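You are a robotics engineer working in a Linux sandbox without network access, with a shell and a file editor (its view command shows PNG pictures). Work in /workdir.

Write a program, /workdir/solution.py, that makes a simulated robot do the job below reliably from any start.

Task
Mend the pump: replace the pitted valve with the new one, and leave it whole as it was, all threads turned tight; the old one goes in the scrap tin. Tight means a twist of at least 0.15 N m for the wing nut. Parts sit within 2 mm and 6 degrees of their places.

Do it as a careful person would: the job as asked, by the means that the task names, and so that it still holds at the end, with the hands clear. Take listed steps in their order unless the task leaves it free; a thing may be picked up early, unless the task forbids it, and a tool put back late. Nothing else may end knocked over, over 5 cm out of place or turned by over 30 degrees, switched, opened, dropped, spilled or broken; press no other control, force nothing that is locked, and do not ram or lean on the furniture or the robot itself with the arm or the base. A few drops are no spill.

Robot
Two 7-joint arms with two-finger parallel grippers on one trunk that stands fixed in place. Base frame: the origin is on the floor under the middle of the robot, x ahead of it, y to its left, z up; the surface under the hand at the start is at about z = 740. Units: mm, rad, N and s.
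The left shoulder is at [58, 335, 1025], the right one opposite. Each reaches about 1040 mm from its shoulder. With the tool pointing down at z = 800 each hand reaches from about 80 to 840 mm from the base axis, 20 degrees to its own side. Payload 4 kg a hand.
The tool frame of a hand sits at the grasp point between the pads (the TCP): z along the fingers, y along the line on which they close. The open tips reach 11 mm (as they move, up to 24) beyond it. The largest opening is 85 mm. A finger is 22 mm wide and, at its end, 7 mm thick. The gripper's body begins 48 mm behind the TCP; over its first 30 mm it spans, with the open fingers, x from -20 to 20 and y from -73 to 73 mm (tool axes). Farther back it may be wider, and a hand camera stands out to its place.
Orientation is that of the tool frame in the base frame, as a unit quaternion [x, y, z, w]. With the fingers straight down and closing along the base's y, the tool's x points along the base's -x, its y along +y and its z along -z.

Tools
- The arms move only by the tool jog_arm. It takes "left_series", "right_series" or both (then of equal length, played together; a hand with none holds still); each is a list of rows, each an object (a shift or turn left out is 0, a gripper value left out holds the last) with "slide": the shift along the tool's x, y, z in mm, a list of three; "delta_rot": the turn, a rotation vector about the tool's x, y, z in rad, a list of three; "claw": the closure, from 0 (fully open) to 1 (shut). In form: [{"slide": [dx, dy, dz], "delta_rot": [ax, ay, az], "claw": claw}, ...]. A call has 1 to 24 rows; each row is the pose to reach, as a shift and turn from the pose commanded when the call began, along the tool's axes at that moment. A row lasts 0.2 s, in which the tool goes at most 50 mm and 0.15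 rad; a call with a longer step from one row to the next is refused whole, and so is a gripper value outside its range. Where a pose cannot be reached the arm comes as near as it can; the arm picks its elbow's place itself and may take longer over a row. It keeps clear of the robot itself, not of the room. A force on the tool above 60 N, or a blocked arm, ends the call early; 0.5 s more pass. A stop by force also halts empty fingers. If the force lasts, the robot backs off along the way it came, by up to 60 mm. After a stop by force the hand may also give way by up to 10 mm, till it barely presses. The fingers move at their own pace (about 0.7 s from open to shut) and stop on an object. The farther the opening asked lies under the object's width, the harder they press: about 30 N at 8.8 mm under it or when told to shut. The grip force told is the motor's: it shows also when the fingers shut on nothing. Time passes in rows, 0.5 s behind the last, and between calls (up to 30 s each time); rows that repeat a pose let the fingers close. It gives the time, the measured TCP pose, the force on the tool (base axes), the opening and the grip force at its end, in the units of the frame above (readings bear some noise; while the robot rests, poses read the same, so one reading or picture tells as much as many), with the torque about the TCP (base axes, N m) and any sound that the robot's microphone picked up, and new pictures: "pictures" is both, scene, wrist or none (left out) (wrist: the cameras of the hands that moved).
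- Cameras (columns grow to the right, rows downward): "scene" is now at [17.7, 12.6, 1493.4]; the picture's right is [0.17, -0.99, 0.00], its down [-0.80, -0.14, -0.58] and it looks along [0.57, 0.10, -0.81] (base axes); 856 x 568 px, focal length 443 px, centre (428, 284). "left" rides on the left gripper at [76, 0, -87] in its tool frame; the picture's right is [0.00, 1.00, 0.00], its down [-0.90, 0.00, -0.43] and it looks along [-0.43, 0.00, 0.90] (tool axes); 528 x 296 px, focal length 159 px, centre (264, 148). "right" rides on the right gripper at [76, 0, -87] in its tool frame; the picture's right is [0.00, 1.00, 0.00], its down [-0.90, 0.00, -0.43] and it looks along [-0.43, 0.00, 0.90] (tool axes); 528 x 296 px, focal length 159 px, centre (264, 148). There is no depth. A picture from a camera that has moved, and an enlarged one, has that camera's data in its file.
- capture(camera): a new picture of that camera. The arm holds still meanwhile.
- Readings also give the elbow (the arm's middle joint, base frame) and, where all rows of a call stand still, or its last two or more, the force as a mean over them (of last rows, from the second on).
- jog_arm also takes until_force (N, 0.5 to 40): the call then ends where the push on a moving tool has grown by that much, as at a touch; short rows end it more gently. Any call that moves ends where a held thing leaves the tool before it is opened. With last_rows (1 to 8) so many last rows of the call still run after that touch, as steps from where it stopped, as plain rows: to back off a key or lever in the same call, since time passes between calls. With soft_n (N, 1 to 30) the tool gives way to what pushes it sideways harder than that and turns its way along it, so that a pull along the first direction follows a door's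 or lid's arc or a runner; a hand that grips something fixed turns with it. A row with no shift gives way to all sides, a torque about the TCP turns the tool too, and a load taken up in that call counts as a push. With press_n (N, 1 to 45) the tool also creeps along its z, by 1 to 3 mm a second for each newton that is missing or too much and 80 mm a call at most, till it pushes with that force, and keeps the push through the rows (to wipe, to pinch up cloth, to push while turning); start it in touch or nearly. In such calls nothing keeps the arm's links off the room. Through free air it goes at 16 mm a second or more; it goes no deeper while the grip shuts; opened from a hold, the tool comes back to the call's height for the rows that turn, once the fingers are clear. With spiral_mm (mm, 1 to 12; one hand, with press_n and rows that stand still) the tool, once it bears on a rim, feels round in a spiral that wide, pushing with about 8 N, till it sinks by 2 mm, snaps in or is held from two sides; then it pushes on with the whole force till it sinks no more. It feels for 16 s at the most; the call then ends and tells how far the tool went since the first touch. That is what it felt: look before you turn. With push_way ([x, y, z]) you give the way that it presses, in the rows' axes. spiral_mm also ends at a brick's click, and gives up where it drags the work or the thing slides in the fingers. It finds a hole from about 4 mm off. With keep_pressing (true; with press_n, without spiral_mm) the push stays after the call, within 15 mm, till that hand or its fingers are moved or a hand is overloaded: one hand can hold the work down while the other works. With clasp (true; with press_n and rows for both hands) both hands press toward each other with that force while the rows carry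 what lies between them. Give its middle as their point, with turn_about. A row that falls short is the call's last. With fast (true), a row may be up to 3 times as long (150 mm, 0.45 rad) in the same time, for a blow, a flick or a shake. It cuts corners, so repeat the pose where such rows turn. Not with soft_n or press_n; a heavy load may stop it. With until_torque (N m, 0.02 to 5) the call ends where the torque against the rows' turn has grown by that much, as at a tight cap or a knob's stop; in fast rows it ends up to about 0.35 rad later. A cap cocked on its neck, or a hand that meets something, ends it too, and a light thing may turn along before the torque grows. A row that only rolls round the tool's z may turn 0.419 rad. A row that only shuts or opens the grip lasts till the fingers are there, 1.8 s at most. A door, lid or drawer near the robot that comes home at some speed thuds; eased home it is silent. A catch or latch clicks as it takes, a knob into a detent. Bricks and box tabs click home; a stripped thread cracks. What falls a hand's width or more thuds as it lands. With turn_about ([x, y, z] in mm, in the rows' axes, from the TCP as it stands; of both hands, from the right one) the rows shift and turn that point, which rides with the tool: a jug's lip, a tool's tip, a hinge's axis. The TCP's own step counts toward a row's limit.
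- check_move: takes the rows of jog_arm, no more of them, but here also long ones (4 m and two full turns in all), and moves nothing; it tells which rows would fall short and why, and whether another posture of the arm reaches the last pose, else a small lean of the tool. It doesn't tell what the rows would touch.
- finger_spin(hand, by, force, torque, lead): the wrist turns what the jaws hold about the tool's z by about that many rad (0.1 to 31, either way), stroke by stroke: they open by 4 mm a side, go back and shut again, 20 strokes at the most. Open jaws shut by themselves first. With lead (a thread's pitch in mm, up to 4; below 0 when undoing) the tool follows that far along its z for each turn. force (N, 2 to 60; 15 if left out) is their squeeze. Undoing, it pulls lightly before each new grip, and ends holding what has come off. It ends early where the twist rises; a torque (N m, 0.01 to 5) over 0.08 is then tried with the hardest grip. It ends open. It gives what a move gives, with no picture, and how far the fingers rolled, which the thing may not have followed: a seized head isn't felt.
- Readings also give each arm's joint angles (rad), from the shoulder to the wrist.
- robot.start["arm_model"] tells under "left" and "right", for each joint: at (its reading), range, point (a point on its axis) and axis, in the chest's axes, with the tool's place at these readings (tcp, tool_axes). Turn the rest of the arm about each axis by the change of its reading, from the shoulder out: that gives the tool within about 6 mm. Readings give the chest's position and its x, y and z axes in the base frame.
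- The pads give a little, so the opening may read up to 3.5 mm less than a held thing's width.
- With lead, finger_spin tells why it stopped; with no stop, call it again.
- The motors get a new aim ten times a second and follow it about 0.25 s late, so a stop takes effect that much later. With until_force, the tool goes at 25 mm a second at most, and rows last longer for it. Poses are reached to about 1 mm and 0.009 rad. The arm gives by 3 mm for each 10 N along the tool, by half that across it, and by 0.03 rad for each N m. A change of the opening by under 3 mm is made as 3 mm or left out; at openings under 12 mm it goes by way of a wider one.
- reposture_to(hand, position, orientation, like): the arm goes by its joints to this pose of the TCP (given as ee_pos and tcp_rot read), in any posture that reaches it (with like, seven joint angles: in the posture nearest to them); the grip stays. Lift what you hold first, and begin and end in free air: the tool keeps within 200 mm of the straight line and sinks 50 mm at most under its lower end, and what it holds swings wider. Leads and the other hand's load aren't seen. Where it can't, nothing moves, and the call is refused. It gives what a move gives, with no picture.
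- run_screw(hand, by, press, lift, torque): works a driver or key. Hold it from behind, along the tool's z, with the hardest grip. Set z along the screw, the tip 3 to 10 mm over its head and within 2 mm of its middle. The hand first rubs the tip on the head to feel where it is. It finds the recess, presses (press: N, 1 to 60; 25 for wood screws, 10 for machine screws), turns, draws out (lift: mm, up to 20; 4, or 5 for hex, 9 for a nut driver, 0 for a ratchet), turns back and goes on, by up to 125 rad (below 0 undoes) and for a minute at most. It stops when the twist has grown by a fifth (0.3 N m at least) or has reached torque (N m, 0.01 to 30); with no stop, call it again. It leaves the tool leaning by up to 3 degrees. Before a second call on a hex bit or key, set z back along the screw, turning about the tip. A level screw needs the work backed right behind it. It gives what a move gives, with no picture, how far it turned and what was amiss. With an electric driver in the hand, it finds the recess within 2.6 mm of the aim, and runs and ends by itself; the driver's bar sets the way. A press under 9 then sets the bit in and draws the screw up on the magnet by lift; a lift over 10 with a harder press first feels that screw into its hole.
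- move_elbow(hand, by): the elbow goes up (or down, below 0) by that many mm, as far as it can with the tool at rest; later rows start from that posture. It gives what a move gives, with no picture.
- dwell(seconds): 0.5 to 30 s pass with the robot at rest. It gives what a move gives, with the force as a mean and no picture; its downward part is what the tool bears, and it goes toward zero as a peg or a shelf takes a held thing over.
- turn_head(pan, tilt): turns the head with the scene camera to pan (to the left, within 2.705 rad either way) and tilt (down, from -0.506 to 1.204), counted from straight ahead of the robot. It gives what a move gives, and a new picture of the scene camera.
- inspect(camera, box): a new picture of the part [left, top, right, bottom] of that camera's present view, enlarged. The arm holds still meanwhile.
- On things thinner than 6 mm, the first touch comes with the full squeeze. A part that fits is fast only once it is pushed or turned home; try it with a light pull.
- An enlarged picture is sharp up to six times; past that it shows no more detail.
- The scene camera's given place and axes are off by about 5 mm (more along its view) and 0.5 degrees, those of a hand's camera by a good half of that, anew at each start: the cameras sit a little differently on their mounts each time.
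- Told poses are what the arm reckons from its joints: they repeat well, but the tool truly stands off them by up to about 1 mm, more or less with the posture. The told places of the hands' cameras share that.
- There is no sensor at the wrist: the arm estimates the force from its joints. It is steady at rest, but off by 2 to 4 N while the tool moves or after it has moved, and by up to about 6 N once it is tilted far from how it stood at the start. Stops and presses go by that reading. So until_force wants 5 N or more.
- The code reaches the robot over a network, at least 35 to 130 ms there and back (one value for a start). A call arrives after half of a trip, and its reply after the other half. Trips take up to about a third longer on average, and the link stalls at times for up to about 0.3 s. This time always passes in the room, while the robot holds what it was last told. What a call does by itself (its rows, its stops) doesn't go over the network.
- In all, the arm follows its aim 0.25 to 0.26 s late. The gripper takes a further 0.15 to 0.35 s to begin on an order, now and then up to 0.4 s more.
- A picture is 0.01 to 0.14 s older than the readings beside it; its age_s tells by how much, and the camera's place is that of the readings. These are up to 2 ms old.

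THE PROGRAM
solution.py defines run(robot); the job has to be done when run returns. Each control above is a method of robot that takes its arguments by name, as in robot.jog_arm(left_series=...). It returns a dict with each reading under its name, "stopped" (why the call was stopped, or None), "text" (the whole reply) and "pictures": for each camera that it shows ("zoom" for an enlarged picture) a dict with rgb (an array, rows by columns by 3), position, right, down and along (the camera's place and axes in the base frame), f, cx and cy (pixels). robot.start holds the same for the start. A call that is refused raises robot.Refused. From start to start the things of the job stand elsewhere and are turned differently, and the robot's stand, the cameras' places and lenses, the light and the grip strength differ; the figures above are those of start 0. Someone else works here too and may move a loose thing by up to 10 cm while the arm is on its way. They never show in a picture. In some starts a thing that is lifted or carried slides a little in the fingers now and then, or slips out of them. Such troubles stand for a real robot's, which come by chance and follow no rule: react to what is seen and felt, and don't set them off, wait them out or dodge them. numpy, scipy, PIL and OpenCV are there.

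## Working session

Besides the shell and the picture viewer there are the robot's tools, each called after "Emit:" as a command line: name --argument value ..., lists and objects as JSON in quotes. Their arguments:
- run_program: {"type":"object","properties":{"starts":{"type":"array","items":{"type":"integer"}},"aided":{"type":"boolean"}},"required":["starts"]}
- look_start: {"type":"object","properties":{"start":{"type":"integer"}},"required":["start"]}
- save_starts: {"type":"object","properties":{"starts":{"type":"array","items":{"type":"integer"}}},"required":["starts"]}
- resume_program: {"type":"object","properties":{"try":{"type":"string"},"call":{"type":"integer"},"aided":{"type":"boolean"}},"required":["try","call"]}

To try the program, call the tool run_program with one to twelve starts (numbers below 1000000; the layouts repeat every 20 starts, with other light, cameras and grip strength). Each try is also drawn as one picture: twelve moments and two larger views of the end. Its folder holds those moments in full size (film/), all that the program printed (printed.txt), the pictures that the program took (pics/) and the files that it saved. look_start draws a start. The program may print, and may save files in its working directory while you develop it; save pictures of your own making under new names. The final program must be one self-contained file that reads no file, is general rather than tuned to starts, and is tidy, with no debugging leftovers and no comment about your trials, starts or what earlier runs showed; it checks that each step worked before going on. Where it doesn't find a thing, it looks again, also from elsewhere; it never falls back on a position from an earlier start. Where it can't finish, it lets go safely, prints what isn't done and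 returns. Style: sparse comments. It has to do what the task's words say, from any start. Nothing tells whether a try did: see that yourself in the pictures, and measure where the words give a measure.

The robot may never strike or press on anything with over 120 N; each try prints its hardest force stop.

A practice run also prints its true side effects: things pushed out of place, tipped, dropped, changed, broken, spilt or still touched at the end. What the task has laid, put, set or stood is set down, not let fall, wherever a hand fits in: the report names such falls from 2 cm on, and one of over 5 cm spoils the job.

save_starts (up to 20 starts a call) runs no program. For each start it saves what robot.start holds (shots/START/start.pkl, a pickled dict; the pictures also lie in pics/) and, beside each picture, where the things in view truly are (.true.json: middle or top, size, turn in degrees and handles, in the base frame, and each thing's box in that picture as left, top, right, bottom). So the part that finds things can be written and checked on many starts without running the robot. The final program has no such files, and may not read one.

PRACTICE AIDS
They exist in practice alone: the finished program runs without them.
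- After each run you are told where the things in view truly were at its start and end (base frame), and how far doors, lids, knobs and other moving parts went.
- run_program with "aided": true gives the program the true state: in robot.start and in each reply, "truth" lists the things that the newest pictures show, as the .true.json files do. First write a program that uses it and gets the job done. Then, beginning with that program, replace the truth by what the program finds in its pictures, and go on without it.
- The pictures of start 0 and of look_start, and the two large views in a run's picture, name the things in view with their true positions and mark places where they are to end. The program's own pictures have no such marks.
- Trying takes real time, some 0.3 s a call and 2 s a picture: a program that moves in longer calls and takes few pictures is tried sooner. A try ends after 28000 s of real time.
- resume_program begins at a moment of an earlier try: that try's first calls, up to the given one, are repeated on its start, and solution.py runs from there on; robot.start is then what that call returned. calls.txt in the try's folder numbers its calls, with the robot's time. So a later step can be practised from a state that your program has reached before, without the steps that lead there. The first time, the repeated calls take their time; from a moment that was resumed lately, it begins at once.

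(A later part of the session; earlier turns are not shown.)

```bash
cd /workdir; wc -l dev/*.py; cat dev/p0_head.py dev/p1_shapes.py dev/p1b_models.py
```

```text
  111 dev/ba.py
   11 dev/dbg.py
   25 dev/e1.py
   32 dev/e2.py
   67 dev/e3.py
   67 dev/e4.py
   46 dev/e5.py
   53 dev/e6.py
   41 dev/e7.py
   22 dev/e8.py
   22 dev/e9.py
   70 dev/lib0.py
   23 dev/m0.py
   62 dev/p0_head.py
  106 dev/p1_shapes.py
   49 dev/p1b_models.py
  149 dev/p2_vision.py
  118 dev/p2b_things.py
  118 dev/p3_hand.py
   15 dev/tile.py
    9 dev/v.py
   37 dev/x1.py
 1253 total
"""Mend the feed pump: take it apart, swap the pitted valve for the new one and rebuild it."""
import cv2
import numpy as np
from scipy.spatial.transform import Rotation

PI = np.pi
UP = np.array([0.0, 0.0, 1.0])


# ---------------------------------------------------------------- poses (4 x 4, mm)

def pose(at=(0, 0, 0), turn=(0, 0, 0)):
    M = np.eye(4)
    M[:3, :3] = Rotation.from_rotvec(np.array(turn, float)).as_matrix()
    M[:3, 3] = at
    return M


def shift(x=0.0, y=0.0, z=0.0):
    return pose((x, y, z))


def spin(angle):
    return pose(turn=(0, 0, angle))


def pitch(angle):
    return pose(turn=(0, angle, 0))


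def inv(M):
    return np.linalg.inv(M)


def apply(M, points):
    return np.asarray(points, float) @ M[:3, :3].T + M[:3, 3]


def rotvec(M):
    return Rotation.from_matrix(M[:3, :3]).as_rotvec()


def unit(v):
    return v / (np.linalg.norm(v, axis=-1, keepdims=True) + 1e-9)


def wrap(angle, period=2 * PI):
    return (angle + period / 2) % period - period / 2


def heading(v):
    return np.arctan2(v[1], v[0])


def tilt(M):
    return np.arccos(np.clip(M[2, 2], -1, 1))


def gap(a, b):
    return float(np.linalg.norm(np.asarray(a)[:2] - np.asarray(b)[:2]))


# ---------------------------------------------------------------- shapes

def segment(a, b, step):
    a, b = np.array(a, float), np.array(b, float)
    n = max(1, int(round(np.linalg.norm(b - a) / step)))
    return np.hstack([a + np.outer((np.arange(n) + 0.5) / n, b - a), np.tile(unit(b - a), (n, 1))])


def circle(r, z, step, x=0.0):
    a = np.linspace(0, 2 * PI, max(12, int(2 * PI * r / step)), endpoint=False)
    c, s = np.cos(a), np.sin(a)
    return np.column_stack([x + r * c, r * s, z + 0 * a, -s, c, 0 * a])


class Lathe:
    """Solid of revolution, from (radius, height) profiles of its outside and its hollow."""

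    def __init__(self, outer, hollow=None, rings=None):
        self.outer = np.array(outer, float)
        self.hollow = np.array(hollow, float) if hollow else None
        self.rings = list(outer) + list(hollow or []) if rings is None else rings
        r, z = self.outer[:, 0].max(), self.outer[:, 1]
        self.low, self.high = np.array([-r, -r, z[0]]), np.array([r, r, z[-1]])

    def edges(self, eye, step):
        out = [circle(r, z, step) for r, z in self.rings]
        grazing = []
        for (r0, z0), (r1, z1) in zip(self.outer, self.outer[1:]):
            if z1 - z0 > 1.2:
                c = (r0 + (r1 - r0) / (z1 - z0) * (eye[2] - z0)) / max(np.hypot(*eye[:2]), 1e-6)
                a = np.arccos(np.clip(c, -1, 1))
                if grazing and (r0, z0) not in self.rings:
                    grazing += [(r0, b, z0) for b in np.linspace(grazing[-1][1], a, 6)[1:-1]]
                grazing += [(r0, a, z0), (r1, a, z1)]
        for side in (-1, 1):
            line = [(r * np.cos(heading(eye) + side * a), r * np.sin(heading(eye) + side * a), z) for r, a, z in grazing]
            out += [segment(p, q, step) for p, q, g, h in zip(line, line[1:], grazing, grazing[1:])
                    if p != q and 0 < g[1] + h[1] < 2 * PI]
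        return np.vstack(out) if out else np.zeros((0, 6))

    def holds(self, P, grow):
        solid = r < np.interp(P[:, 2], self.outer[:, 1], self.outer[:, 0]) + grow
        if self.hollow is not None:
            solid &= r > np.interp(P[:, 2], self.hollow[:, 1], self.hollow[:, 0], left=-9) - grow
        return solid


class Prism:
    """Convex polygon (counter-clockwise) drawn out along z, with round holes along its x axis."""

    def __init__(self, corners, z0, z1, holes=(), upright_edges=True):
        self.corners = np.array(corners, float)
        self.next = np.roll(self.corners, -1, axis=0)
        self.holes, self.upright_edges = holes, upright_edges
        self.normals = unit((self.next - self.corners) @ [[0, -1], [1, 0]])
        self.reach = (self.normals * self.corners).sum(1)
        self.low, self.high = np.append(self.corners.min(0), z0), np.append(self.corners.max(0), z1)

    def edges(self, eye, step):
        levels = self.low[2], self.high[2]
        out = [segment((*a, z), (*b, z), step) for a, b in zip(self.corners, self.next) for z in levels]
        if self.upright_edges:
            out += [segment((*a, levels[0]), (*a, levels[1]), step) for a in self.corners]
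        out += [circle(r, z, step, x) for x, r in self.holes for z in levels]
        return np.vstack(out)

    def holds(self, P, grow):
        solid = (P[:, :2] @ self.normals.T < self.reach + grow).all(1)
        for x, r in self.holes:
            solid &= np.hypot(P[:, 0] - x, P[:, 1]) > r - grow
        return solid


def box(x0, x1, y0, y1, z0, z1):
    return Prism([(x0, y0), (x1, y0), (x1, y1), (x0, y1)], z0, z1)


def rounded(x, y, r):
    return [(sx * (x - r) + r * np.cos(a), sy * (y - r) + r * np.sin(a))
            for k, (sx, sy) in enumerate([(1, 1), (-1, 1), (-1, -1), (1, -1)])
            for a in np.linspace(k * PI / 2, (k + 1) * PI / 2, 4)]


def placed(body, M):
    """A body is a list of (shape, pose)."""
    return [(shape, M @ L) for shape, L in body]


def hidden(points, eye, body, grow):
    """Which points the body hides from the eye."""
    out = np.zeros(len(points), bool)
    for shape, M in body:
        P, E = apply(inv(M), points), apply(inv(M), eye)
        ray = unit(E - P) + 1e-9
        t0, t1 = (shape.low - grow - P) / ray, (shape.high + grow - P) / ray
        enter = np.maximum(np.minimum(t0, t1).max(1), 0.3)
        leave = np.minimum(np.maximum(t0, t1).min(1), np.linalg.norm(E - P, axis=1))
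        k = np.flatnonzero((enter < leave) & ~out)
        if len(k):
            t = enter[k, None] + (leave - enter)[k, None] * np.linspace(0.01, 0.99, 16) ** 1.5
            Q = P[k, None] + t[..., None] * ray[k, None]
            out[k] = shape.holds(Q.reshape(-1, 3), grow).reshape(len(k), -1).any(1)
    return out


# ---------------------------------------------------------------- the things, each with its origin under its middle

HERE = np.eye(4)
ON_EDGE = pose(turn=(PI / 2, 0, 0))
STUDS = (40, -40)

WING = Prism([(7.9, 0.3), (15.9, 11.5), (17, 18.3), (12.5, 19.9), (6.1, 9.7)], -2, 2)
NUT = [(Lathe([(8, 0.5), (8, 9.5), (7.5, 10)], [(4.3, 0), (4.3, 9.2), (5.1, 10)]), HERE),
       (WING, ON_EDGE), (WING, spin(PI) @ ON_EDGE)]
BAR = [(Prism(rounded(53, 11, 7.8), 0.7, 9.3, [(-40, 4.3), (0, 5.3), (40, 4.3)], False), HERE)]
VESSEL = [(Lathe([(20, 0.4), (20, 7.6), (19.6, 8)], rings=[(20, 0.4), (19.8, 7.8)]), HERE),
          (Lathe([(18, 8), (18, 30), (17.5, 35), (16, 40), (13.6, 44.5), (10.4, 47), (4.5, 48.3)],
                 rings=[(18, 8), (18, 30)]), HERE),
          (Lathe([(4.5, 48.3), (4.5, 54.2), (3.7, 55)]), HERE)]
VALVE = [(Lathe([(6.4, 0), (7.9, 1.5), (7.9, 13)]), HERE),
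         (Lathe([(12.3, 13), (13, 13.7), (13, 17.1), (12.3, 17.9)]), HERE),
         (Lathe([(6, 17.9), (6, 35), (5, 36)]), HERE)]

PLATE = [(Prism(rounded(85, 70, 4), 0, 9.3, (), False), shift(30))]
BARREL = [(Lathe([(24.5, 10), (24.5, 61.6)], [(8.3, 42), (8.3, 54.8), (9.5, 56), (20.7, 56.01), (20.7, 61.7)],
                 [(24.5, 10), (24.5, 61.6), (8.3, 54.8), (9.5, 56), (20.7, 56.01), (20.7, 61.7)]), HERE)]
PIPES = [(Lathe([(13.9, 22), (13.9, 72)], rings=[(13.9, 72)]), shift(z=31) @ pitch(PI / 2)),
         (Lathe([(5.9, 24), (5.9, 35)], rings=[]), shift(z=26) @ pitch(-PI / 2))]
POST = [(Lathe([(10, 10), (10, 21)]), HERE), (Lathe([(6.9, 21), (6.9, 103.5)]), HERE),
        (Lathe([(4, 103.5), (4, 122.1), (3.1, 123)]), HERE)]
PUMP = PLATE + BARREL + PIPES + placed(POST, shift(y=STUDS[0])) + placed(POST, shift(y=STUDS[1]))
PISTON = [(Lathe([(17, 72), (17, 84), (7, 85), (7, 115)]), shift(z=31) @ pitch(PI / 2)),
          (Lathe([(9, 35), (9, 47), (4, 48), (4, 56)]), shift(z=26) @ pitch(-PI / 2))]
TIN = [(Prism(rounded(50, 42.5, 10), 1, 21.5, (), False), HERE), (Prism(rounded(47, 39.5, 7), 21.5, 22, (), False), HERE)]


def fingertip(width):
    """How far the fingers reach beyond the TCP."""
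    return np.sqrt(57.2 ** 2 - (width / 2 - 5.9) ** 2) - 33.4


def pads(width):
    y, z = width / 2, fingertip(width) - 3.1
    rubber = [(-10.9, z - 34.3), (10.9, z - 34.3), (10.9, z), (9, z + 2.2), (6, z + 3.1), (-6, z + 3.1), (-9, z + 2.2), (-10.9, z)]
    finger = [(Prism(rubber, -y - 1.55, -y, (), False), ON_EDGE), (box(-10.9, 10.9, y + 1.55, y + 6.65, z - 34.3, z), HERE)]
    return finger + placed(finger, spin(PI))


def knuckles(width):
    y, z = width / 2, fingertip(width)
    finger = [(box(-8, 8, y + 7.5, y + 15, z - 45, z - 8), HERE), (box(-13, 13, y + 2, y + 32, -70, z - 41), HERE)]
    return finger + placed(finger, spin(PI))
```

```bash
cd /workdir; cat dev/p2_vision.py dev/p2b_things.py
```

```text
# ---------------------------------------------------------------- fitting shapes to pictures

FAINT = 0.9


def camera_of(picture):
    axes = np.column_stack([picture[k] for k in ('right', 'down', 'along')])
    return pose(picture['position'], Rotation.from_matrix(axes).as_rotvec())


class Shot:
    """A picture with its camera, and the bodies known to stand in the way."""

    def __init__(self, picture, camera, screens=()):
        self.rgb = np.ascontiguousarray(picture['rgb'])
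        self.f, self.centre = picture['f'], np.array([picture['cx'], picture['cy']]) - 0.5
        self.camera, self.screens = camera, list(screens)
        self.size = np.array(self.rgb.shape[1::-1])
        self.lab = cv2.cvtColor(self.rgb.astype(np.float32) / 255, cv2.COLOR_RGB2Lab)
        r, g, b = np.log(cv2.GaussianBlur(self.rgb, (0, 0), 0.8) + np.float32(8)).transpose(2, 0, 1)
        self.hues = r - g, g - b, np.exp((r + g + b) / 3)
        self.fields = {}

    @property
    def eye(self):
        return self.camera[:3, 3]

    def project(self, points):
        P = apply(inv(self.camera), points)
        return self.centre + self.f * P[..., :2] / np.maximum(P[..., 2:], 1)

    def on_level(self, pixels, z):
        xy = (np.asarray(pixels, float) - self.centre) / self.f
        ray = np.concatenate([xy, np.ones_like(xy[..., :1])], -1) @ self.camera[:3, :3].T
        return self.eye + ray * (z - self.eye[2]) / ray[..., 2:]

    def sample(self, image, points):
        uv = self.project(points).astype(np.float32).reshape(-1, np.shape(points)[-2], 2)
        return cv2.remap(image.astype(np.float32), uv, None, cv2.INTER_LINEAR).reshape(np.shape(points)[:-1])

    def scale(self, point):
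        """Pixels for each mm at this point."""
        return self.f / max(apply(inv(self.camera), point)[2], 1)

    def tensor(self, blur):
        """Colour gradient as (doubled-angle vector, energy)."""
        if blur not in self.fields:
            lab = cv2.GaussianBlur(self.lab, (0, 0), blur)
            gx, gy = (cv2.Sobel(lab, cv2.CV_32F, *d, scale=blur / 8) for d in ((1, 0), (0, 1)))
            xx, yy, xy = (gx * gx).sum(2), (gy * gy).sum(2), (gx * gy).sum(2)
            self.fields[blur] = np.dstack([xx - yy, 2 * xy, xx + yy])
        return self.fields[blur]

    def busy(self):
        """From 0 on plain surfaces to 1 on edges."""
        energy = self.tensor(1.0)[..., 2]
        return energy / (energy + (3 * FAINT) ** 2)

    def outline(self, body, M, others=(), spacing=5.0):
        """Visible edge points of the body at M: in space, in the picture, and their normals there."""
        body = placed(body, M)
        step = spacing / self.scale(M[:3, 3])
        found = [(shape.edges(apply(inv(L), self.eye), step), L) for shape, L in body]
        P = np.vstack([apply(L, e[:, :3]) for e, L in found])
        T = np.vstack([e[:, 3:] @ L[:3, :3].T for e, L in found])
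        uv = self.project(P)
        along = self.project(P + 0.1 * T) - uv
        keep = (uv > 3).all(1) & (uv < self.size - 4).all(1)
        keep &= np.linalg.norm(along, axis=1) > 0.03 * self.scale(M[:3, 3])
        keep[keep] = ~hidden(P[keep], self.eye, body, -0.15)
        keep[keep] = ~hidden(P[keep], self.eye, self.screens + list(others), 0.8)
        return P[keep], uv[keep], unit(along[keep]) @ [[0, 1], [-1, 0]]

    def edges_near(self, uv, normals, span):
        """For each point, the offset along its normal to the likeliest edge, and that edge's clarity."""
        offsets = np.arange(-span - 1, span + 1.01, 0.5)
        at = (uv[:, None] + offsets[:, None] * normals[:, None]).astype(np.float32)
        t = cv2.remap(self.tensor(1.0), at[..., 0], at[..., 1], cv2.INTER_LINEAR)
        across = (t[..., :2] * doubled(normals)[:, None]).sum(2)
        height = np.sqrt(np.maximum(across + t[..., 2], 0) / 2)
        peak = (height[:, 1:-1] >= height[:, :-2]) & (height[:, 1:-1] > height[:, 2:])
        clarity = (across / (t[..., 2] + FAINT ** 2))[:, 1:-1]
        merit = peak * np.maximum(clarity, 0) * height[:, 1:-1] ** 0.3 * np.exp(-(offsets[1:-1] / span) ** 2)
        rows, k = np.arange(len(uv)), merit.argmax(1)
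        a, b, c = (height[rows, k + i] for i in range(3))
        fine = np.clip(0.25 * (a - c) / np.minimum(a - 2 * b + c, -1e-6), -0.25, 0.25)
        return offsets[k + 1] + fine, np.maximum(clarity[rows, k], 0) * (merit[rows, k] > 0)


def doubled(normals):
    return np.column_stack([normals[:, 0] ** 2 - normals[:, 1] ** 2, 2 * normals[:, 0] * normals[:, 1]])


def agreement(body, M, shot, others=()):
    """Share of the body's visible edges that the picture bears out."""
    _, uv, normals = shot.outline(body, M, others)
    if len(uv) < 15:
        return 0.0
    offset, clarity = shot.edges_near(uv, normals, 2.5)
    return float((clarity * np.exp(-(offset / 2) ** 2)).mean())


def refine(body, M, shot, frame, slack, others=(), spans=(8, 5, 3, 2)):
    """Draws the body onto the picture's edges. slack: its play along and about the frame's axes."""
    slack, x, back = np.maximum(np.array(slack, float), 1e-5), np.zeros(6), inv(frame)

    def moved(x):
        return frame @ pose(x[:3], x[3:]) @ back

    for span in spans:
        P, uv, normals = shot.outline(body, moved(x) @ M, others)
        if len(P) < 8:
            break
        offset, clarity = shot.edges_near(uv, normals, span)
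        P = apply(inv(moved(x)), P)
        J = np.column_stack([((shot.project(apply(moved(x + d), P)) - uv) * normals).sum(1) / d.sum()
                             for d in np.diag([1e-2] * 3 + [1e-4] * 3)])
        change = np.zeros(6)
        for _ in range(4):
            w = 0.2 * clarity ** 2 / (1 + ((J @ change - offset) / (0.4 * span)) ** 2)
            change = np.linalg.solve(J.T * w @ J + np.diag(slack ** -2), J.T * w @ offset - x / slack ** 2)
        x = x + change
    return moved(x) @ M


def search(body, guesses, shot, radius, others=(), keep=3):
    """Slides each guessed pose over its level by up to radius; gives the best matches."""
    scale = shot.scale(guesses[0][:3, 3])
    cell = max(1, int(round(max(0.6, radius / 28) * scale)))
    t = shot.tensor(max(1.0, 0.6 * cell))
    field = cv2.resize(t[..., :2] / (t[..., 2:] + (1.5 * FAINT) ** 2), None, fx=1 / cell, fy=1 / cell,
                       interpolation=cv2.INTER_AREA)
    n = int(radius * scale / cell) + 1
    field = np.pad(cv2.GaussianBlur(field, (0, 0), 0.7), ((n, n + 1), (n, n + 1), (0, 0)))
    windows = np.lib.stride_tricks.sliding_window_view(field, (2 * n + 1, 2 * n + 1), axis=(0, 1))
    found = []
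    for M in guesses:
        P, uv, normals = shot.outline(body, M, others, spacing=3.0 * cell)
        if len(P) < 12:
            continue
        u, v = ((uv + 0.5) / cell).astype(int).T
        score = np.einsum('nc,ncij->ij', doubled(normals).astype(np.float32), windows[v, u]) / (len(P) + 10)
        dv, du = np.unravel_index(score.argmax(), score.shape)
        middle = P.mean(0)
        goal = shot.on_level(shot.project(middle) + cell * np.array([du - n, dv - n]), middle[2])
        found.append((score.max(), pose(goal - middle) @ M))
    return [M for _, M in sorted(found, key=lambda f: -f[0])[:keep]]


# ---------------------------------------------------------------- finding things

# Tints are tests on log(red / green), log(green / blue) and brightness.
def brass(rg, gb, light):
    return gb > 0.6


def copper(rg, gb, light):
    return (rg > 0.25) & (gb > 0.28)


def teal(rg, gb, light):
    return rg < -0.2


def blue(rg, gb, light):
    return gb < -0.1


def black(rg, gb, light):
    return (light < 115) & (abs(rg) < 0.14) & (abs(gb) < 0.18)


def cloud(body):
    return np.vstack([apply(L, shape.edges(np.array(eye), 4.0)[:, :3])
                      for shape, L in body for eye in ((900, 0, 0), (0, 900, 0))])


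class Thing:
    """period: the turn after which it looks the same, 0 if round. lies: (tilt, roll) of the ways it lies toppled."""

    def __init__(self, name, body, tint, period=0.0, lies=(), share=0.2):
        self.name, self.body, self.tint, self.period, self.share = name, body, tint, period, share
        self.rests = [HERE] + [pitch(np.radians(a)) @ spin(np.radians(b)) for a, b in lies]
        self.points = cloud(body)
        self.middle = np.array([0, 0, self.points[:, 2].max() / 2])
        self.size = np.linalg.norm(self.points - self.middle, axis=1).max()
        self.pose = None

    @property
    def centre(self):
        return apply(self.pose, self.middle)

    def resting(self, turn, floor):
        """The pose with this turn that stands on the given point."""
        return pose(floor - np.append(apply(turn, self.middle)[:2], apply(turn, self.points)[:, 2].min())) @ turn

    def guesses(self, rest, floor):
        period = self.period if rest is HERE else 2 * PI
        step = min(0.27, max(7 / self.size, 0.12))
        return [self.resting(spin(a) @ rest, floor) for a in np.arange(0, period + 1e-6, step)]

    def tinted(self, uv, shot):
        """Share of the tint within an outline, and in a band round it."""
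        inside = np.zeros(shot.rgb.shape[:2], np.uint8)
        hull = cv2.convexHull(uv.astype(np.int32))
        cv2.polylines(inside, [hull], True, 1, int(0.4 * np.ptp(uv, axis=0).max()) + 2)
        cv2.fillConvexPoly(inside, hull, 2)
        return [self.tint(*(hue[inside == k] for hue in shot.hues)).sum() / max((inside == k).sum(), 1) for k in (2, 1)]

    def score(self, M, shot, others):
        _, uv, _ = shot.outline(self.body, M, others)
        if len(uv) < 15:
            return 0.0
        length = 5 * len(uv) / shot.scale(M[:3, 3])
        support = min(self.tinted(uv, shot)[0] / self.share, length / (4 * self.size), 1)
        return agreement(self.body, M, shot, others) * support

    def fit(self, M, shot, others, slack, spans=(12, 8, 5, 3, 2)):
        M = refine(self.body, M, shot, pose(apply(M, self.middle)), slack, others, spans)
        return self.score(M, shot, others), M

    def match(self, shot, floor, radius, others=(), rise=8):
        """Best score and pose near a point on the floor, however the thing lies."""
        fits = [(0.0, HERE)]
        for rest in self.rests:
            sway = 0 if rest is HERE else 0.2
            fits += [self.fit(M, shot, others, (8, 8, rise, sway, sway, 0.2))
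                     for M in search(self.body, self.guesses(rest, floor), shot, radius, others, 2)]
        return best(fits)

    def sightings(self, shot, near, others=(), rise=8, most=12):
        """Places anywhere in the picture where the thing may be, the likeliest first."""
        scale = shot.scale(near)
        tinted = cv2.dilate(self.tint(*shot.hues).astype(np.float32), np.ones((3, 3)))
        interest = cv2.GaussianBlur(tinted * shot.busy(), (0, 0), 0.4 * self.size * scale)
        window = np.ones((int(self.size * scale) | 1,) * 2)
        v, u = np.nonzero((interest >= cv2.dilate(interest, window)) & (interest > 0.02))
        seeds = shot.on_level(np.column_stack([u, v]), near[2] + self.middle[2])
        seeds = seeds[~hidden(seeds, shot.eye, shot.screens + list(others), 1.0)]
        seeds = sorted(seeds - self.middle, key=lambda seed: gap(seed, near))[:most]
        found = [self.match(shot, seed, 0.7 * self.size, others, rise) for seed in seeds]

        def doubt(fit):
            score, M = fit
            return gap(M[:3, 3], near) / 2000 + 0.6 * self.tinted(shot.outline(self.body, M, others)[1], shot)[1] - score

        return sorted((fit for fit in found if fit[0] > 0.3), key=doubt)


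def best(fits):
    return max(fits, key=lambda fit: fit[0])


def free_floor(shot, middle):
    """Points of a grid on the board's level, and how far the bare board stretches round each."""
    step = 4
    grid = np.stack([*np.mgrid[-260:261:step, -340:341:step], np.zeros((131, 171))], -1) + middle
    rg, gb, light = (shot.sample(hue, grid) for hue in shot.hues)
    bare = (rg > -0.03) & (rg < 0.3) & (gb > 0.12) & (gb < 0.55) & (light > 80)
    if bare.any():
        bare &= (rg < np.median(rg[bare]) + 0.1) & (abs(gb - np.median(gb[bare]) - 0.03) < 0.17)
    bare &= shot.sample(shot.busy(), grid) < 0.6
    _, patches, stats, _ = cv2.connectedComponentsWithStats((~bare).astype(np.uint8))
    bare |= stats[patches, cv2.CC_STAT_AREA] < 4
    return grid, step * cv2.distanceTransform(np.pad(bare, 1).astype(np.uint8), cv2.DIST_L2, 5)[1:-1, 1:-1]
```

```bash
cd /workdir; cat dev/p3_hand.py dev/dbg.py dev/x1.py dev/m0.py dev/v.py; cat /tmp/a.py; ls runs; nproc
```

```text
# ---------------------------------------------------------------- the arms

class Trouble(Exception):
    """A step did not work out."""


def tool(at, yaw, lean=0.0):
    """Fingers down, turned by yaw; a lean above 0 lifts the camera and tips the wrist toward the yaw's heading."""
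    return pose(at) @ spin(yaw) @ pitch(PI + lean)


def row(step, width=None):
    out = {'slide': step[:3, 3].tolist(), 'delta_rot': rotvec(step).tolist()}
    return out if width is None else {**out, 'claw': 1 - width / 85}


def zoom(robot, name, camera, lens, points):
    """Enlarges the part of the camera's view that holds these points."""
    P = apply(inv(camera), points)
    size = np.array(lens['rgb'].shape[1::-1])
    uv = size / 2 + lens['f'] * P[:, :2] / np.maximum(P[:, 2:], 10)
    low, high = uv.min(0), uv.max(0)
    half = size / 2 * np.clip(((high - low) / size).max(), 1 / 6, 1)
    middle = np.clip((low + high) / 2, half, size - half)
    return robot.inspect(camera=name, box=[int(round(v)) for v in (*(middle - half), *(middle + half))])


class Hand:
    def __init__(self, robot, side):
        self.robot, self.side, self.sign = robot, side, 1 if side == 'left' else -1
        self.shoulder = np.array(robot.start['chest position']) + (58, 335 * self.sign, 0)
        self.read(robot.start)
        self.aim = self.at
        self.lens = robot.start['pictures'][side]
        self.mount = inv(self.at) @ camera_of(self.lens)
        self.calibrated = False
        self.part = self.hold = None

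    def read(self, reply):
        def value(name):
            return reply[f'{self.side}_{name}']
        self.at = pose(value('ee_pos'), Rotation.from_quat(value('tcp_rot')).as_rotvec())
        self.width, self.force, self.twist = value('gripper_width'), np.array(value('force')), value('moment')[2]
        self.stopped = reply['stopped']

    @property
    def place(self):
        return self.aim[:3, 3].copy()

    @property
    def yaw(self):
        return self.wound(heading(self.aim[:3, 1]) - PI / 2)

    @property
    def lean(self):
        return np.arctan2(self.aim[2, 0], -self.aim[2, 2])

    def wound(self, yaw):
        """The same heading, counted within the wrist's range."""
        return 2.65 * self.sign + wrap(yaw - 2.65 * self.sign)

    def can_turn_to(self, yaw):
        return -0.2 <= yaw * self.sign <= 5.4

    def stretch(self, T):
        """Spare reach at this tool pose."""
        return 730 - np.linalg.norm(apply(T, (0, 0, -309.5)) - self.shoulder)

    def play(self, rows, touching=False, **options):
        """Runs the rows. Their base, the commanded pose, is never told, so it is tracked here."""
        self.read(self.robot.jog_arm(**{self.side + '_series': rows}, **options))
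        last = rows[-1]
        self.aim = self.aim @ pose(last.get('slide', (0, 0, 0)), last.get('delta_rot', (0, 0, 0)))
        off = inv(self.aim) @ self.at
        if self.stopped or (not touching and np.linalg.norm(off[:3, 3]) > 3):
            self.aim = self.at
        elif not touching:
            trust = min(0.2 + np.linalg.norm(last.get('slide', 0)) / 400, 0.7)
            self.aim = self.aim @ pose(trust * off[:3, 3], 0.25 * rotvec(off))
        return not self.stopped

    def go(self, at=None, yaw=None, lean=None, width=None, step=40, **options):
        start = np.array([*self.place, self.yaw, self.lean])
        end = np.array([*(start[:3] if at is None else at), start[3] if yaw is None else yaw,
                        start[4] if lean is None else lean])
        n = int(max(np.linalg.norm((end - start)[:3]) / step, np.hypot(*(end - start)[3:]) / 0.13)) + 1
        path = [tool(s[:3], *s[3:]) for s in np.linspace(start, end, n + 1)[1:]]
        return all(self.play([row(inv(self.aim) @ T, width) for T in path[k:k + 22]], **options)
                   for k in range(0, n, 22))

    def move(self, at=None, yaw=None, lean=None, width=None):
        """A move through free air."""
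        if not self.go(at, yaw, lean, width) or (at is not None and np.linalg.norm(self.at[:3, 3] - at) > 8):
            raise Trouble(f'the {self.side} arm did not get through')

    def grip(self, width):
        self.play([{'claw': 1 - width / 85}], touching=True)

    def look(self, points):
        reply = zoom(self.robot, self.side, self.at @ self.mount, self.lens, points)
        screens = pads(self.width) + knuckles(self.width)
        return Shot(reply['pictures']['zoom'], self.at @ self.mount, placed(screens, self.at))

    def calibrate(self):
        """Finds how the camera sits on its mount, from the open fingers."""
        body, others = pads(self.width), knuckles(self.width)
        shot = self.look(apply(self.at, [(11, y * (self.width / 2 + 14), z) for y in (-1, 1) for z in (-20, 20)]))
        shot.screens = []
        fits = []
        for M in search(body, [self.at @ shift(z=z) for z in (-5, 0, 5)], shot, 10, placed(others, self.at)):
            M = refine(body, M, shot, shot.camera, (5, 5, 5, 0.005, 0.005, 0.005), placed(others, M), (10, 7, 5, 3, 2, 2))
            fits.append((agreement(body, M, shot, placed(others, M)), M))
        score, M = max(fits, key=lambda fit: fit[0])
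        if score > 0.55:
            self.mount, self.calibrated = inv(M) @ shot.camera, True
        return score


# ---- debugging aids (not part of the final program)
import pickle
np.set_printoptions(suppress=True, precision=2, linewidth=220)
_log = open('log.txt', 'w', buffering=1)
def log(*a): print(*a, file=_log)
SHOTS = []
def keep(tag, shot, **kw):
    SHOTS.append(dict(tag=tag, pic=dict(rgb=shot.rgb, f=shot.f, cx=shot.centre[0] + .5, cy=shot.centre[1] + .5), camera=shot.camera, **kw))
def dump(): pickle.dump(SHOTS, open('shots.pkl', 'wb'))


def run(robot):
    L, R = Hand(robot, 'left'), Hand(robot, 'right')
    for h in (L, R):
        h.move((380, 400 * h.sign, 1050), h.sign * 0.3)
        sc = h.calibrate()
        log(h.side, 'calib', sc, h.mount[:3, 3], h.at[:3, 3])
    lens = robot.start['pictures']['scene']
    r = zoom(robot, 'scene', camera_of(lens), lens, [(x, y, 755) for x in (300, 850) for y in (-400, 400)])
    truth = {t['name']: t for t in r['truth']}
    keep('scene', Shot(r['pictures']['zoom'], camera_of(r['pictures']['zoom'])), truth=r['truth'])
    P = np.array(truth['clamp bar']['centre']) - (0, 0, 109)
    r = zoom(robot, 'scene', camera_of(lens), lens, [P + (x, y, 0) for x in (-170, 170) for y in (-300, 300)])
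    keep('board', Shot(r['pictures']['zoom'], camera_of(r['pictures']['zoom'])), truth=r['truth'])
    r = robot.inspect(camera='left', box=[220, 80, 308, 200]); log('tall box', r['pictures']['zoom']['rgb'].shape, r['pictures']['zoom']['f'], list(r.keys()))
    def snap(h, tag, c, half):
        shot = h.look([np.array(c) + d for d in half * np.vstack([np.eye(3), -np.eye(3)])])
        t = robot.dwell(seconds=0.5)['truth']
        keep(tag, shot, truth=t, at=h.at, w=h.width)
        log(tag, h.at[:3, 3], [(x['name'], x['centre'], x['yaw'], x['tilt']) for x in t if x['name'] in ('new valve', 'scrap tin', 'clamp bar')])
    h = L if P[1] >= 0 else R
    h.move(P + (0, 0, 200), h.sign * PI / 2)
    h.move(P + (0, 0, 175), width=44)
    snap(h, 'pump', P + (0, 0, 110), 55)
    if h is R: R.move(P + (0, 0, 200)); R.move((380, -400, 1050), -0.3)
    else: L.move(P + (0, 0, 200))
    V = np.array(truth['new valve']['centre'], float)
    L.move((V[0], V[1], 950), 0.0, width=44)
    snap(L, 'valve high', V, 90)
    L.move((V[0], V[1], 850 if gap(V, P) > 120 else 930))
    snap(L, 'valve', V, 30)
    snap(L, 'valve wide', V, 80)
    L.move((V[0], V[1], 950)); L.move((380, 400, 1050), 0.3)
    T = np.array(truth['scrap tin']['centre'], float)
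    R.move((T[0] - 20, T[1], 950), 0.0, width=44)
    R.move((T[0] - 20, T[1], 900))
    snap(R, 'tin', T, 60)
    dump()
import sys, pickle, glob, json, time
sys.path.insert(0, '/workdir/dev')
exec(''.join(open('/workdir/dev/%s.py' % n).read() for n in ('p0_head', 'p1_shapes', 'p1b_models', 'p2_vision', 'p2b_things')))
from tile import tile
np.set_printoptions(suppress=True, precision=2, linewidth=200)
def shots(d):
    out = []
    for s in pickle.load(open(d + '/shots.pkl', 'rb')):
        scr = placed(pads(s['w']) + knuckles(s['w']), s['at']) if 'at' in s else ()
        s['shot'] = Shot(s['pic'], s['camera'], scr); out.append(s)
    return out
def draw(shot, items, k=2, others=()):
    im = cv2.resize(shot.rgb[..., ::-1].copy(), None, fx=k, fy=k, interpolation=cv2.INTER_CUBIC)
    for i, (body, M) in enumerate(items):
        oth = list(others) + sum([placed(b, m) for j, (b, m) in enumerate(items) if j != i], [])
        P, uv, n = shot.outline(body, M, oth, spacing=3)
        for u, v in (uv + 0.5) * k - 0.5:
            cv2.circle(im, (int(round(u * 16)), int(round(v * 16))), 14, [(255, 0, 0), (0, 0, 255), (255, 0, 255), (255, 255, 0)][i % 4], -1, cv2.LINE_AA, 4)
    return im
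def picfile(f):
    j = json.load(open(f[:-4] + '.json')); j['rgb'] = cv2.imread(f)[..., ::-1].copy()
    if 'cx' not in j: print(j.keys())
    return j
import pickle,sys,cv2
sys.path.insert(0,'/workdir/dev')
from tile import tile
ims=[];lab=[]
for tag in sys.argv[2].split(','):
    for d in sys.argv[3:]:
        for s in pickle.load(open(d+'/shots.pkl','rb')):
            if s['tag']==tag: ims.append(s['pic']['rgb'][...,::-1].copy()); lab.append(d.split('start')[-1]+' '+tag)
tile(ims,int(sys.argv[1]),'/workdir/pics/t.png',labels=lab,w=1800//int(sys.argv[1]))
exec(open('/workdir/dev/m0.py').read())
import os
WHOLE=PUMP+placed(VESSEL,shift(z=56))+placed(BAR,shift(z=104)@spin(PI/2))+sum([placed(NUT,shift(0,y,114)@spin(PI/2)) for y in STUDS],[])
pump=Thing('pump',WHOLE,copper,2*PI,share=0.03)
valve=Thing('valve',VALVE,brass,0,[(111,0),(68,0)])
tin=Thing('tin',TIN,blue,PI,share=0.5)
ims=[]
for d in sorted(glob.glob('/workdir/runs/01[78]_*')):
    n=int(d.split('start')[1])
    T={t['name']:t for t in json.load(open('/workdir/shots/%d/pics/000_scene.true.json'%n))['things']}
    P=np.array(T['clamp bar']['centre'])-(0,0,109); V=np.array(T['new valve']['centre'])
    pics=[picfile(f) for f in sorted(glob.glob(d+'/pics/*zoom.png'))]; pics=[p for p in pics if p['rgb'].shape[1]==856]
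    a,b=[Shot(p,camera_of(p)) for p in pics]
    t0=time.time()
    f=pump.sightings(a,np.array([550,0,755.]),rise=1,most=4); t1=time.time()
    M=f[0][1]
    s,M2=pump.match(b,M[:3,3]+apply(M,pump.middle)*0,20,rise=1)
    off=M2[:3,3]-P
    oth=placed(WHOLE+PISTON,M2)
    g=valve.sightings(b,M2[:3,3],oth); t2=time.time()
    k=tin.sightings(b,M2[:3,3],oth,rise=1,most=4); t3=time.time()
    print(n,'pump',['%.2f'%x[0] for x in f],'%.2f'%heading(M[:3,0]),'%.2f'%s,off,'| valve',[('%.2f'%x[0],int(gap(apply(x[1],valve.middle)-off,V))) for x in g[:3]],'| tin','%.2f'%k[0][0],'%.1f %.1f %.1f'%(t1-t0,t2-t1,t3-t2))
    im=draw(b,[(WHOLE,M2),(VALVE,g[0][1]),(TIN,k[0][1])],1)
    grid,room=free_floor(b,M2[:3,3])
    for (u,v),r in zip(b.project(grid)[::2,::2].reshape(-1,2),room[::2,::2].ravel()):
        if r>0: cv2.circle(im,(int(u),int(v)),1,(0,160,0) if r>35 else (0,0,0),-1)
    ims.append(im)
    if os.path.exists(d+'/shots.pkl'):
        S={s['tag']:s['shot'] for s in shots(d)}
        out=[]
        for tag in ('valve high','valve'):
            sc,M=valve.match(S[tag],np.array([V[0]+8,V[1]-9,755.]),30); out+=['%.2f'%sc,apply(M,valve.middle)-V,round(np.degrees(tilt(M)))]
        sc,M=pump.fit(pose(P+(1,1,0)),S['pump'],[],(3,3,3,0,0,.02)); out+=['| pump %.2f'%sc,M[:3,3]-P]
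        sc,M=tin.match(S['tin'],np.array(T['pump tin']['top'])+(8,8,-4),25,rise=2); out+=['| tin %.2f'%sc,M[:3,3]-T['pump tin']['top']]
        print('    ',*out,'room',room.max())
tile(ims[:6],3,'/workdir/pics/t.png',w=600)
002_start0
003_start1
005_start1
006_start1
007_start1
008_start1
009_start1
010_start1
011_start1
012_start1
013_start1
014_start1
015_start1
016_start16
016_start6
016_start7
017_start16
017_start6
017_start7
018_start0
018_start12
018_start15
018_start22
018_start24
018_start28
018_start3
018_start30
018_start33
018_start37
018_start5
018_start9
2
```

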